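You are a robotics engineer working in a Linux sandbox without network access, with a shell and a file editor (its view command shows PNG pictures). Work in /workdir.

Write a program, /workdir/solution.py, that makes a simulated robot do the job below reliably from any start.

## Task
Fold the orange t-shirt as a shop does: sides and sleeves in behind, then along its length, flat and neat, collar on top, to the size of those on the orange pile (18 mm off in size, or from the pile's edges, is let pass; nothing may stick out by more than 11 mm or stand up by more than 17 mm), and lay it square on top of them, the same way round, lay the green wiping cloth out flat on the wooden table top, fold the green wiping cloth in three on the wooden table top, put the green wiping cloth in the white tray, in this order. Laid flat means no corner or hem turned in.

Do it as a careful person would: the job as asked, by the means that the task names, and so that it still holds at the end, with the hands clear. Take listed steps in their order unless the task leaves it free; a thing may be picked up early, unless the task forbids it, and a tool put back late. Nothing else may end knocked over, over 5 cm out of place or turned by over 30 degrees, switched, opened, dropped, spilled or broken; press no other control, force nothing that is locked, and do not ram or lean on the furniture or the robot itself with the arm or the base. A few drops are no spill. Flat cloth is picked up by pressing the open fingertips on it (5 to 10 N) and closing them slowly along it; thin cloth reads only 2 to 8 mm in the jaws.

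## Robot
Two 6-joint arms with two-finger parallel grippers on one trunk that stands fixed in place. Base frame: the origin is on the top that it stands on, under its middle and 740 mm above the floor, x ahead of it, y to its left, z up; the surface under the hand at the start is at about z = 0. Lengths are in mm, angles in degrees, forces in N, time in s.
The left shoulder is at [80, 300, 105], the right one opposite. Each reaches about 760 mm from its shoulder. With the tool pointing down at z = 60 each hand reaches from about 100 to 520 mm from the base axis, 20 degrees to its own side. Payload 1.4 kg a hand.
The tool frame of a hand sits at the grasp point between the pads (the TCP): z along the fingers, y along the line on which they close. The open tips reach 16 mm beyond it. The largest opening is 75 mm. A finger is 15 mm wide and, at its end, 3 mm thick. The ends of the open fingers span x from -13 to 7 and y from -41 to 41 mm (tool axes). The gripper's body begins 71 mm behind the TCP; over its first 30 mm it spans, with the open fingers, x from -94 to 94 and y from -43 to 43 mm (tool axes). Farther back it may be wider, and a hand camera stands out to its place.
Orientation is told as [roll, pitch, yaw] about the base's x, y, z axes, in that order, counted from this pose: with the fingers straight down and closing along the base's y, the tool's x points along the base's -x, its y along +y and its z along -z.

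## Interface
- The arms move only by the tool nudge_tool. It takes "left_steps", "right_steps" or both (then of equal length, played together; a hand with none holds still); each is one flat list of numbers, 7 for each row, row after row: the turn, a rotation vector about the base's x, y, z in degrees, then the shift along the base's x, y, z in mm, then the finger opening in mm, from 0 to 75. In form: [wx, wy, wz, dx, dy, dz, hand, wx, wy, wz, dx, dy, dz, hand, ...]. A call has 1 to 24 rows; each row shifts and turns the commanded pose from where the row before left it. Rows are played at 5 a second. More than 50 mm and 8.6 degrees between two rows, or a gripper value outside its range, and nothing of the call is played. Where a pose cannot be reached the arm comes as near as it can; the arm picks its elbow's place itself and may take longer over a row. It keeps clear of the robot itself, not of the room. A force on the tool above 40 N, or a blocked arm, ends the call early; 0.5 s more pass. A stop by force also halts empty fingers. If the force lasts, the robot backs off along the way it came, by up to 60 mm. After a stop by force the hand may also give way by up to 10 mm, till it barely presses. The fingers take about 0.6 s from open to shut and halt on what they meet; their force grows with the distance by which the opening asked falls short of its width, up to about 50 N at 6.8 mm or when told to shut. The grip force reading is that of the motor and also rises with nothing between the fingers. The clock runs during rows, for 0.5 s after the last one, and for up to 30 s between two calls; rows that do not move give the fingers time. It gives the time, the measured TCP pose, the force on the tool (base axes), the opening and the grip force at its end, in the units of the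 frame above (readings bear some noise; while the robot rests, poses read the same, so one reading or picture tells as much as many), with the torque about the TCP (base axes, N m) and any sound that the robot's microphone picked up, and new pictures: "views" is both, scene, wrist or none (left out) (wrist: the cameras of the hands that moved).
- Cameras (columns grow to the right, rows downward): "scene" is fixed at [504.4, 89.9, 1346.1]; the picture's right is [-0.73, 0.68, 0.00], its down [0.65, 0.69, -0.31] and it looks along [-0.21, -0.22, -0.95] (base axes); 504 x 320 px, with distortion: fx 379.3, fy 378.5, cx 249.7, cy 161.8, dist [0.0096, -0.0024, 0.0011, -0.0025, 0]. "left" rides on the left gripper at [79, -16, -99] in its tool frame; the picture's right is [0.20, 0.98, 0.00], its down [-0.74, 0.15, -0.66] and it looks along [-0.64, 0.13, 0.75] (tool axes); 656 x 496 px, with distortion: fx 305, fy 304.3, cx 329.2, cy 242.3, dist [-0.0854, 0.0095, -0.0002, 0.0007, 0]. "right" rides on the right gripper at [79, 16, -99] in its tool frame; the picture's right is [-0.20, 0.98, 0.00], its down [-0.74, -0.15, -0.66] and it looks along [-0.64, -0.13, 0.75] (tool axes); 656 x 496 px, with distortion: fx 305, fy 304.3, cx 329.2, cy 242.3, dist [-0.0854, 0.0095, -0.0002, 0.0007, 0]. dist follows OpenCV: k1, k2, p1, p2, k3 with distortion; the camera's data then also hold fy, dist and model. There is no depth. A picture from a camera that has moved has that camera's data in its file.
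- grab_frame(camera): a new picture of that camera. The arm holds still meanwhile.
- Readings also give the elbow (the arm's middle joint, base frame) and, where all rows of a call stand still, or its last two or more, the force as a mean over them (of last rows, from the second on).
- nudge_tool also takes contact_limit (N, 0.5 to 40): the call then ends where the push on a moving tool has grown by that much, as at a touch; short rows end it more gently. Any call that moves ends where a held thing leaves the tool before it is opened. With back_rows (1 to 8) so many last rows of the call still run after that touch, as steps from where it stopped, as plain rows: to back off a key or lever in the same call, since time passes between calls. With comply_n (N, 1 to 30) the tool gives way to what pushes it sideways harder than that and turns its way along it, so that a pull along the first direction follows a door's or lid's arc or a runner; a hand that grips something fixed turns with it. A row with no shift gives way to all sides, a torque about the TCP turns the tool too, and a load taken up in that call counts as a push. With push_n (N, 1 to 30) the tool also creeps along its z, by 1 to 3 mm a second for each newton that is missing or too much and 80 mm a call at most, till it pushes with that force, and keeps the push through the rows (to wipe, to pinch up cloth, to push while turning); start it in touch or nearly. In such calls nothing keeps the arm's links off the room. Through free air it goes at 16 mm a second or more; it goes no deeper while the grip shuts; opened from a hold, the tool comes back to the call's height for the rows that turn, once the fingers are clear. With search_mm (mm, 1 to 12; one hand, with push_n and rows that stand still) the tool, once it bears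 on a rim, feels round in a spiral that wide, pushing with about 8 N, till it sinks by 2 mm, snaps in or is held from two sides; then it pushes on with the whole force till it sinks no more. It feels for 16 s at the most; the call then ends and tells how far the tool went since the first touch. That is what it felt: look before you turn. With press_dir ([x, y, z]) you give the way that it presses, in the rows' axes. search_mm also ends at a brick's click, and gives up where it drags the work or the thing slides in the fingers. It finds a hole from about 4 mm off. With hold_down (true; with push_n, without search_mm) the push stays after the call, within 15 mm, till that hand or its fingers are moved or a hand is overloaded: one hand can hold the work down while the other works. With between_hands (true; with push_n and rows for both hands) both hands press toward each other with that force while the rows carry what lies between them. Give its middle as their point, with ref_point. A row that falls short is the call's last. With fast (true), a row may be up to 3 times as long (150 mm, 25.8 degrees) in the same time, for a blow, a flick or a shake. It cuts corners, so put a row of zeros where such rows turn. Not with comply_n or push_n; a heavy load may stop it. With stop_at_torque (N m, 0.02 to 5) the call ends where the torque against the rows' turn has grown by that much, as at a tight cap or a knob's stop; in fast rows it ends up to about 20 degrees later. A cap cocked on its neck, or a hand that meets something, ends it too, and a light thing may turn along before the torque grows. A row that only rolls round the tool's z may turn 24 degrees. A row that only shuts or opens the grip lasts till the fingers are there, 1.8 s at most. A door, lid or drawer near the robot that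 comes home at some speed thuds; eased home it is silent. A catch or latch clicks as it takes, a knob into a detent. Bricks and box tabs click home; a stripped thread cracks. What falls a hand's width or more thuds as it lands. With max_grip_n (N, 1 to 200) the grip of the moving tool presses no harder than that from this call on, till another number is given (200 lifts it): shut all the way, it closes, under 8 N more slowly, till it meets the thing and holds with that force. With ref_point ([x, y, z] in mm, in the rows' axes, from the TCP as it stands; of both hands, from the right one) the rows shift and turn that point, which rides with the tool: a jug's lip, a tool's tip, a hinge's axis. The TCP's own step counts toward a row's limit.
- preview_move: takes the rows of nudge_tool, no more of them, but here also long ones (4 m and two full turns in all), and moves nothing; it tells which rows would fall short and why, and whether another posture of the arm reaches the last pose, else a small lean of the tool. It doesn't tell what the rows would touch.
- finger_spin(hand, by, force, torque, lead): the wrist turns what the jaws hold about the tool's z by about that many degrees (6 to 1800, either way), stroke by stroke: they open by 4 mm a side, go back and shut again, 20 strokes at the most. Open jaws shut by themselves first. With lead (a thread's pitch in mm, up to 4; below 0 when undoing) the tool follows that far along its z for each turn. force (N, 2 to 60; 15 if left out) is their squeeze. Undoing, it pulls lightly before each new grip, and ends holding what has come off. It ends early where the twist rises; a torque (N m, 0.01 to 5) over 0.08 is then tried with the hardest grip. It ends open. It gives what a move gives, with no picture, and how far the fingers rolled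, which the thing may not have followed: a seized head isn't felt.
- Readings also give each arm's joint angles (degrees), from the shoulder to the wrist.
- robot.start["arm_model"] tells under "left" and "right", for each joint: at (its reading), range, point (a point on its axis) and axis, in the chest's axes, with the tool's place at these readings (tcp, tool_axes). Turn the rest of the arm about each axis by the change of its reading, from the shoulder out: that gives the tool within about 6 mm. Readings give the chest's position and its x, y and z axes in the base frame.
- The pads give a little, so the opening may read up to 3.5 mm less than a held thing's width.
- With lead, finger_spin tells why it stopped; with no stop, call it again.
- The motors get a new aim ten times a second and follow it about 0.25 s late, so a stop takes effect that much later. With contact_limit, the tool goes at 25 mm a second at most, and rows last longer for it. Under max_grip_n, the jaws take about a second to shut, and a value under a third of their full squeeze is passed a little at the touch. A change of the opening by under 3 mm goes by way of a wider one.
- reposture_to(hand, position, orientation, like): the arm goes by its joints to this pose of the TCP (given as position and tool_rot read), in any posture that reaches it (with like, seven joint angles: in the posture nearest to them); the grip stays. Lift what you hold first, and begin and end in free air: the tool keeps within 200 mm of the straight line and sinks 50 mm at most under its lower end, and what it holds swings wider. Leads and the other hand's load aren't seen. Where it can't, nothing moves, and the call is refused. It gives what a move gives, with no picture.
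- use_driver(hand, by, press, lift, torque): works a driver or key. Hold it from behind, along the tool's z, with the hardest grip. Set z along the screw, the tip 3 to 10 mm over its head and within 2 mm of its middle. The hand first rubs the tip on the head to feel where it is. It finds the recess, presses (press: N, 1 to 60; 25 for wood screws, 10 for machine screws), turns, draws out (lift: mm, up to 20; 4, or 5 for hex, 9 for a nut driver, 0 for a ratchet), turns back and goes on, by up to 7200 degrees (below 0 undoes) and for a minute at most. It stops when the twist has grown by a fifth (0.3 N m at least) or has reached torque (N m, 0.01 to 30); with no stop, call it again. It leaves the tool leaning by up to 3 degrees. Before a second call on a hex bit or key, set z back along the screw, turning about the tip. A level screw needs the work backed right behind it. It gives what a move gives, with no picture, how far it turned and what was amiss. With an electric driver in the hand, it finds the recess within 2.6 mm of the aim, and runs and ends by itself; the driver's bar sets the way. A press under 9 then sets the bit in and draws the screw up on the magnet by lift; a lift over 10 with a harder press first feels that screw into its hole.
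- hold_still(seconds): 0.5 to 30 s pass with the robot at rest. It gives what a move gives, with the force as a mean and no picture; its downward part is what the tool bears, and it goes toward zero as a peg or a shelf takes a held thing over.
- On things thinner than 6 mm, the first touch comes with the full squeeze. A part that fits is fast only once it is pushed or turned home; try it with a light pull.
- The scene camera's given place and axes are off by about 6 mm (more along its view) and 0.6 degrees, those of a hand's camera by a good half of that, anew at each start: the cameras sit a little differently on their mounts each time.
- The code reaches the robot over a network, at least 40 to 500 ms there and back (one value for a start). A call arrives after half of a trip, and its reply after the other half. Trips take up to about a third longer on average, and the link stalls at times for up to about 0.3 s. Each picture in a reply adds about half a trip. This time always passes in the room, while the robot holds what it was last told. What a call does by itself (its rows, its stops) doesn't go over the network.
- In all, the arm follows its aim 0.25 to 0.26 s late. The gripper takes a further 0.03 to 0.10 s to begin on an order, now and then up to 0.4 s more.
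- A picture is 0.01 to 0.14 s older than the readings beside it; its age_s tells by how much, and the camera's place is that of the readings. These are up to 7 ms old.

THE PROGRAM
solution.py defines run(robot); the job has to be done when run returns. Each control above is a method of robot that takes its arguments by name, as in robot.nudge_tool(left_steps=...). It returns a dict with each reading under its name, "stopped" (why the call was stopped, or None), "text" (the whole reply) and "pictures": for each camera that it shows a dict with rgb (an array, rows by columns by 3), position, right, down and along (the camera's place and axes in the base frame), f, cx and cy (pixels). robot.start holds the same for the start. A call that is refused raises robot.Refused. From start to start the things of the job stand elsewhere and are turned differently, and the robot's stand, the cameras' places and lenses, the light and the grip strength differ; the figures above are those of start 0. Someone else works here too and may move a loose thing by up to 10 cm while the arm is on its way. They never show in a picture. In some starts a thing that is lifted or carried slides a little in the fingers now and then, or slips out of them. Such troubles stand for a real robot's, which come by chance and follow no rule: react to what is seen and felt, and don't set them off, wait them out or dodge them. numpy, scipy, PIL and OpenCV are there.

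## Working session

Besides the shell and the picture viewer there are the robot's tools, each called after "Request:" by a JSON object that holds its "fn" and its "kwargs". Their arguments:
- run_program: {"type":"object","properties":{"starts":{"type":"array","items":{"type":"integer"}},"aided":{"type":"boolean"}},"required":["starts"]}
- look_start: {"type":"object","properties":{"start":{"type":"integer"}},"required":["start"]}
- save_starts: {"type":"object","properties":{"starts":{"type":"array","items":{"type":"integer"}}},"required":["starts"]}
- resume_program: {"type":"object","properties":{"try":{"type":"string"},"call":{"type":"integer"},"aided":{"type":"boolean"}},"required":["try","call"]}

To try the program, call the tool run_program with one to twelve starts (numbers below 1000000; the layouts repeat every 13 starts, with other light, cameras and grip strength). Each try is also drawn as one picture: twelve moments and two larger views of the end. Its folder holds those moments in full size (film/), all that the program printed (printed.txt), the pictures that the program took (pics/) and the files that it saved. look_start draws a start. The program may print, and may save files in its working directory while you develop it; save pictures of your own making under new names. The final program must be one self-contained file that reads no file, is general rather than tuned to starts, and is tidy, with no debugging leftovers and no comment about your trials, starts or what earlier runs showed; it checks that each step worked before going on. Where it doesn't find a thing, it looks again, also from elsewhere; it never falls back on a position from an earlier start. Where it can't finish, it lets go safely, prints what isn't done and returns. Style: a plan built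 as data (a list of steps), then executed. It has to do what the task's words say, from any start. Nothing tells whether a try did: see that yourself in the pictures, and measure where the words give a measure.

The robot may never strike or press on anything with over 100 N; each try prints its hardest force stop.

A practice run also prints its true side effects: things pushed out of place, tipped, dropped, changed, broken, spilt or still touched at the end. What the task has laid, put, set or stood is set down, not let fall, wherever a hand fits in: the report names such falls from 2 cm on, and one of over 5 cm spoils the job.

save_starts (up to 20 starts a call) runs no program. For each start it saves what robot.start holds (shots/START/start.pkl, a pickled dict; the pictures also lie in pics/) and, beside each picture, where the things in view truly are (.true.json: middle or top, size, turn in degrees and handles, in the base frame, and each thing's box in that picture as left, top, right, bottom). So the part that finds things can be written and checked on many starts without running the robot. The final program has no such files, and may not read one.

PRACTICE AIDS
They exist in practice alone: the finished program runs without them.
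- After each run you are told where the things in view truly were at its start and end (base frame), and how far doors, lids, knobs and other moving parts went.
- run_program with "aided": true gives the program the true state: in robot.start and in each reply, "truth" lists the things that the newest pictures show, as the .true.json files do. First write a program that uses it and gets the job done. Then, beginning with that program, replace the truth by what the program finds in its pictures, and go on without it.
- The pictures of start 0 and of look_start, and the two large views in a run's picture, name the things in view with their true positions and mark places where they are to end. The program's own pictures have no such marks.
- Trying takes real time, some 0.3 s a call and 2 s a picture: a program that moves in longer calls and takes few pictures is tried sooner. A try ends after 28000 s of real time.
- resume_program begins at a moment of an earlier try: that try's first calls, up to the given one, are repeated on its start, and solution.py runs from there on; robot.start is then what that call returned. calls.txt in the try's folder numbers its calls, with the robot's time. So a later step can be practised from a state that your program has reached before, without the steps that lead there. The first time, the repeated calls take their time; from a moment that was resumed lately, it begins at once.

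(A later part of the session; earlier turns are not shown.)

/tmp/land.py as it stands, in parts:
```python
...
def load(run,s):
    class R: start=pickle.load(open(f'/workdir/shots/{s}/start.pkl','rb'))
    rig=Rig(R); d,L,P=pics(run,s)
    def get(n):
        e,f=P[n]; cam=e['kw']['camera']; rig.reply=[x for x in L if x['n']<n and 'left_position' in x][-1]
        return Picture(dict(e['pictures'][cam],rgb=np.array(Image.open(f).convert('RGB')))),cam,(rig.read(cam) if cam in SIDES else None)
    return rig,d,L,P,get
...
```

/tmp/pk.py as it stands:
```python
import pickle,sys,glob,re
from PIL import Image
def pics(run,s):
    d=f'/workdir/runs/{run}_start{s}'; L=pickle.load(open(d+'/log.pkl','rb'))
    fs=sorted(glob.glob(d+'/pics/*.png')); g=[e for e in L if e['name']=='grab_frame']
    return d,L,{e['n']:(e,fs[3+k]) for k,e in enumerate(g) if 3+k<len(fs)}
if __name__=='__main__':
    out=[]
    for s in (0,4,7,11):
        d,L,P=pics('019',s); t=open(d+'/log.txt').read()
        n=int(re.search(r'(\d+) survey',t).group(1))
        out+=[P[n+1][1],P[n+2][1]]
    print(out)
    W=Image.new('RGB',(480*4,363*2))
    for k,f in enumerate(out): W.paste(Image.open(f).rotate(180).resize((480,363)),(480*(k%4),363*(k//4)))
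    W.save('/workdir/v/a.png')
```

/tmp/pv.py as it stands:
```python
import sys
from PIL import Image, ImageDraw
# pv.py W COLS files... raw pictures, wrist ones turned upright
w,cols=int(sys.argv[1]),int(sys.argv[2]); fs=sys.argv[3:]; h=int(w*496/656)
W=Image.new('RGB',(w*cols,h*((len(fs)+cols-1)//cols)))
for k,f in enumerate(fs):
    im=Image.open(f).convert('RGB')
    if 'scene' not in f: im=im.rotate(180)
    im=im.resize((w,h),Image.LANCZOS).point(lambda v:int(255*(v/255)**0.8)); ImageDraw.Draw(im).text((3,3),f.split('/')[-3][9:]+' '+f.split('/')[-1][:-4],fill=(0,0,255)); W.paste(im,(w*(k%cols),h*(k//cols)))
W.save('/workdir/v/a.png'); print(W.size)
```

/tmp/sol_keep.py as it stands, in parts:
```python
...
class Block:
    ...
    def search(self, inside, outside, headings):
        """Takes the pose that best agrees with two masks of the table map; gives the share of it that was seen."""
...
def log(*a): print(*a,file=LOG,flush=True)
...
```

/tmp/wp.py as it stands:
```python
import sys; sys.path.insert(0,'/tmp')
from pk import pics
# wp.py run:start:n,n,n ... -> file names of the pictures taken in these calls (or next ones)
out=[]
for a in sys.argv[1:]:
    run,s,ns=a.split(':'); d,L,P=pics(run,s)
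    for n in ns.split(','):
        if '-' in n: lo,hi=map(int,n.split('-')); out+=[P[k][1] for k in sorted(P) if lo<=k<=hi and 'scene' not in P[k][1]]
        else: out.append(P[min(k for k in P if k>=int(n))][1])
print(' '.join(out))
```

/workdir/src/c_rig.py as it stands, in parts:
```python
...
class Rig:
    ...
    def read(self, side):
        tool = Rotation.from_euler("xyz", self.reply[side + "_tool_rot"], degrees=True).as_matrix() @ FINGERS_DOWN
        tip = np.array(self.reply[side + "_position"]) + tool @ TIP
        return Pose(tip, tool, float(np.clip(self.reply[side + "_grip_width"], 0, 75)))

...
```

```bash
cd /workdir; cat > /tmp/an/moved.py <<'E'
import pickle,sys,glob,numpy as np
for run in sys.argv[1:]:
  for d in sorted(glob.glob(f'/workdir/runs/{run}_start*')):
    L=pickle.load(open(d+'/log.pkl','rb')); last={}; out=[]; t=open(d+'/log.txt').read()
    import re; m=re.search(r'STEP lay the green cloth out flat call (\d+)',t); g=int(m.group(1)) if m else 9999
    for e in L:
        if not e['pictures']: continue
        for T in e.get('truth',[]):
            n=T['name']; c=T.get('centre')
            if c is None: continue
            if n.startswith('folded'): n+=str(int(c[2]>20))
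            if n=='orange t-shirt' and 6<e['n']<g or n.startswith('green') and e['n']>g+3: last[n]=c; continue
            if n in last and np.linalg.norm(np.subtract(c,last[n])[:2])>7: out.append('%s@%d %s'%(n[:8],e['n'],np.subtract(c,last[n])[:2].astype(int)))
            last[n]=c
    if out: print(d.split('/')[-1],'g',g,'; '.join(out))
E
python3 /tmp/an/moved.py 026 024 023 022 021 020| cut -c1-220; grep -h -c "left the tool\|slipped" runs/026_start*/log.txt | tr '\n' ' '; python3 /tmp/sh.py 026 0 2 14 16 17 18 32 33 21 22 23 24 | cut -c1-250
```

```text
024_start0 g 10 orange t@10 [398 -14]
024_start1 g 10 orange t@10 [394 -15]
024_start10 g 10 orange t@10 [300 -18]
024_start11 g 10 orange t@10 [336 -61]
024_start2 g 10 orange t@10 [279 -51]
024_start3 g 10 orange t@10 [459   8]
024_start4 g 10 orange t@10 [307 -19]
024_start5 g 10 orange t@10 [389 -16]
024_start6 g 10 orange t@10 [349 -19]
024_start7 g 10 orange t@10 [284 -32]
024_start8 g 10 orange t@10 [476  19]
024_start9 g 10 orange t@10 [379  -9]
023_start0 g 10 orange t@10 [323 -17]; white tr@385 [  82 -932]; white tr@388 [  1 -21]
023_start1 g 10 orange t@10 [383 -40]
023_start10 g 10 orange t@10 [377  -7]
023_start11 g 10 orange t@10 [376   5]
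023_start2 g 10 orange t@10 [436  36]
023_start3 g 10 orange t@10 [447  30]
023_start4 g 10 orange t@10 [350   0]
023_start5 g 10 orange t@10 [328 -44]
023_start6 g 10 orange t@10 [339 -16]
023_start7 g 10 orange t@10 [348 -53]
023_start8 g 10 orange t@10 [462 -47]
023_start9 g 10 orange t@10 [451 -24]
022_start1 g 10 orange t@10 [321   6]
022_start11 g 10 orange t@10 [333  32]
022_start3 g 10 orange t@10 [457   9]
022_start6 g 10 orange t@10 [382 -28]
022_start9 g 10 orange t@10 [442   2]
020_start3 g 10 orange t@10 [434 -10]
020_start6 g 10 orange t@10 [366  -4]
020_start8 g 10 orange t@10 [449   7]
020_start9 g 10 orange t@10 [466 -10]; folded o@212 [-3 15]; folded o@212 [-1  9]; folded o@220 [31 -8]; folded o@220 [30 -8]
0 2 0 6 0 1 2 1 0 2 1 5 0 pats:8crease:12 L R swing p493x199 half hem[22, -11] z43(-7,4) p235x213 z42(-10,7) p238x213 turn p238x213 z42(-14,7) p248x212 stack p248x212 ml z89(-2,1) z81(-4,3) z78(-6,3) z75(-8,1) z75(-8,1) b12 wall1616
2 pats:12crease:12 L R swing p490x197 half hem[97, -5] hem[35, 0] z42(-21,38) p248x216 z42(-25,37) p251x215 turn p251x215 z40(-30,37) p260x215 stack p260x215 z92(-36,37) z82(-36,35) !stopped in row 4 (left hand): th z82(-37,36) b44 stack z82(-37,36) 
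14 pats:8crease:20 L R swing p491x201 half hem[5, -9] z39(2,13) p241x218 z40(-0,13) p244x216 turn p244x216 z39(-2,14) p250x215 stack p250x215 mr z90(8,11) z79(4,13) z77(3,13) z73(3,13) z73(3,13) b15 wall1715
16 pats:12crease:20 L R swing p490x204 half hem[-10, -8] z41(4,12) p240x216 z41(1,14) p240x216 turn p240x216 z41(0,14) p241x214 stack p241x214 mr z89(6,10) z77(4,10) z77(4,9) z76(5,9) z76(5,9) b16 wall1647
17 pats:8crease:12 L R swing p483x206 half hem[16, -2] z41(-3,19) p236x224 z41(-3,19) p240x222 turn p240x222 z39(-6,19) p240x219 stack p240x219 mr z85(5,15) z78(3,18) !left hand out of reach, approach z74(4,16) b20 wall1541
18 pats:12crease:12 L R swing p489x202 half hem[-4, -2] z37(5,5) p238x218 z36(3,7) p241x219 turn p241x219 z36(1,7) p243x217 stack p243x217 z91(9,-0) z75(9,2) z74(10,3) z74(11,2) z74(11,2) b21 wall1468
32 pats:8crease:20 L R swing p485x205 half hem[-18, -10] z37(-6,21) p238x225 z37(-7,20) p241x224 turn p241x224 z36(-9,19) p240x219 stack p240x219 mlr mlr mlr b144 stack !the shirt is not in sight b144 stack !the shirt is not in sight b144 wall1726
33 pats:12crease:20 L R swing p497x196 half hem[-14, -18] z50(1,-2) p241x211 z48(-3,-1) p245x211 turn p245x211 z45(-4,-2) p247x208 stack p247x208 ml z90(8,-3) z80(4,-5) z77(2,-5) z76(2,-7) z76(2,-7) b14 wall1539
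21 pats:8crease:12 L R swing p493x201 half hem[3, -14] z44(2,19) p243x216 z43(0,21) p246x216 turn p246x216 z41(-0,19) p241x212 stack p241x212 z89(7,16) z79(5,17) z77(6,17) z76(7,18) z76(7,18) b8 wall1587
22 pats:12crease:12 L R swing p498x196 half hem[9, -20] z41(2,7) p237x211 z40(-1,8) p241x211 turn p241x211 z37(-5,6) p247x210 stack p247x210 z90(5,0) z81(3,6) z79(1,6) z74(0,6) z74(0,6) b10 wall1514
23 pats:8crease:20 L R swing p491x203 half hem[-13, -13] z41(-3,2) p241x215 z42(-5,1) p242x215 turn p242x215 z40(-6,-0) p248x210 stack p248x210 z83(-5,6) z78(-4,6) z77(-4,6) z77(-4,5) z77(-4,5) b13 wall1458
24 pats:12crease:20 L R swing p491x202 half hem[-9, -2] z45(3,3) p241x215 z36(1,5) p243x216 turn p243x216 z34(1,5) p243x215 stack p243x215 mlr z96(12,-7) z79(9,-0) z76(9,-0) z72(8,0) z72(8,0) b25 wall1590
```

```bash
cd /workdir; for s in 2 0 22 14; do echo == $s; grep -A22 "STEP fold the shirt along" runs/026_start$s/log.txt | grep -E "held|carry|hem|settled|free" | sed -E 's/\|r.*(w[0-9.]+)/\1/; s/  +/ /g' | cut -c1-200; done; python3 /tmp/pv.py 440 4 $(python3 /tmp/wp.py 026:2:45,48) runs/026_start2/w_*landed.png $(python3 /tmp/wp.py 026:0:45) runs/026_start0/w_*landed.png  $(python3 /tmp/wp.py 026:22:45)
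```

```text
== 2
 43 held t=61.2 |l [ 204.4 -225.7 21.4] err[1. 0.7 6.4] rot[-0.8 -0.1 0.1] F[-0.1 2.8 -0.5] w4.0 w2.9 
 44 carry t=66.8 |l [581.1 -96.6 64.4] err[-2.6 -9. 11.2] rot[-2.2 -0.6 -1.3] F[-3.1 1.5 0. ] w4.0 w3.2 
hem {'left': 97.0557032268199, 'right': -4.658656040556707}
 47 carry t=68.5 |l [601.5 -88.4 58.8] err[-4.2 -7.3 5.8] rot[-1. -0.3 -1.2] F[-3.8 2.1 -0.5] w4.0 w3.2 
hem {'left': 35.23950091851896, 'right': -0.06863083185129426}
 50 carry t=70.1 |l [617.1 -82.8 53.7] err[-5.2 -6.6 1. ] rot[-0.4 0.5 -1.2] F[0.3 0.3 0.6] w4.0 w3.2 
 51 carry t=71.3 |l [653.7 -76.4 45. ] err[ -1.7 -11.3 17.5] rot[-1.8 -1.3 -1.6] F[ 2.6 -1.6 1.6] w4.0 w3.2 
 52 settled t=72.4 |l [665.1 -74.6 42.3] err[ -2.6 -13.4 14.8] rot[-1.9 -1.4 -1.5] F[ 0.1 -1.3 1.6] w4.0 w3.2 
 53 free t=74.4 |l [694.4 -53. 54.4] err[ -7.6 -2.6 -28. ] rot[ 1.2 3.2 -0.8] F[ 4.8 -1.6 -0.2] w29.9 w30.2 
== 0
 43 held t=59.6 |l [ 220.7 -175.2 16.7] err[ 0.8 -0. 2.5] rot[-0.7 -0.3 0.1] F[-0.4 2.7 -0.1] w5.0 w3.6 
 44 carry t=64.9 |l [606.2 -67.8 66.6] err[-0.9 -0.3 12.9] rot[-1. -0.5 -0.7] F[-0.4 -0.4 0.5] w3.0 w3.5 
hem {'left': 22.460682811945844, 'right': -11.260455456885722}
 47 carry t=66.5 |l [652.6 -60.4 51.5] err[-5. -5.3 3.1] rot[-0.2 0.4 -1.2] F[-4.5 2.2 -0.5] w3.0 w3.5 
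 48 settled t=67.4 |l [662.6 -57.2 53.2] err[-6. -4.9 4.7] rot[-0.3 0.2 -0.9] F[-6.3 2.1 0. ] w3.0 w3.5 
 49 free t=69.4 |l [700.4 -47.4 95.6] err[-3. -3.5 -7.6] rot[ 0.3 0.6 -0.5] F[ 3.6 -2.2 0.5] w29.9 w30.0 
== 22
 43 held t=63.3 |l [ 180.3 -212.1 18.8] err[ 1.3 -0.8 4.2] rot[-0.5 -0.1 0.1] F[-0.7 3.8 1.8] w3.9 w3.9 
 44 carry t=68.6 |l [557.7 -90.6 60.6] err[-5.8 -0.7 7.2] rot[-0.7 0.1 -0.9] F[-3.9 1.9 0.3] w3.6 w3.5 
hem {'left': 9.268641750749538, 'right': -20.07537124668022}
 47 carry t=70.8 |l [598.2 -86.7 41.4] err[-4.2 -7.8 13.3] rot[-1. -0.7 -1.2] F[ 0.9 -1.7 1.8] w3.6 w3.5 
 48 settled t=71.6 |l [611. -81.7 38. ] err[-5.5 -7. 10. ] rot[-0.9 -0.5 -0.7] F[-3.1 1.3 0.6] w3.6 w3.5 
 49 free t=73.7 |l [645.4 -65.2 65.5] err[ -5.6 -0.5 -17.6] rot[ 1.1 1.6 -0.6] F[ 0. -1.1 -0.6] w29.4 w29.9 
== 14
 43 held t=64.5 |l [ 206.1 -204.7 22.3] err[0.7 1.4 7.7] rot[-0.7 -0.2 0.3] F[ 0.1 1.4 -0.5] w3.8 w3.8 
 44 carry t=69.8 |l [582.3 -78.8 59. ] err[-4. -1.7 5.9] rot[-0.4 0. -0.7] F[-3.7 2. 0.4] w2.4 w3.6 
hem {'left': 5.314944019265454, 'right': -9.452806845752775}
 47 carry t=72.2 |l [616.7 -73.6 38.2] err[-4.7 -7.5 10.1] rot[-1. -0.8 -1.2] F[-3. 1.1 0.3] w2.4 w3.6 
 48 settled t=73.2 |l [635.7 -71.8 46.6] err[ 0. -10.1 18.5] rot[-1.7 -1.8 -0.8] F[-3.6 2.1 1.3] w2.4 w3.6 
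 49 settled t=74.3 |l [633.1 -70.5 31.6] err[ 1. -7.7 3.5] rot[-1. -0.7 -0.8] F[ 2. -1.6 2.6] w2.4 w3.6 
 50 free t=76.4 |l [662. -54.3 72.1] err[ -4.4 -2.2 -11. ] rot[ 0.5 1.2 -0.6] F[ 0.2 0.4 -1. ] w30.2 w29.8 
(1760, 664)
```

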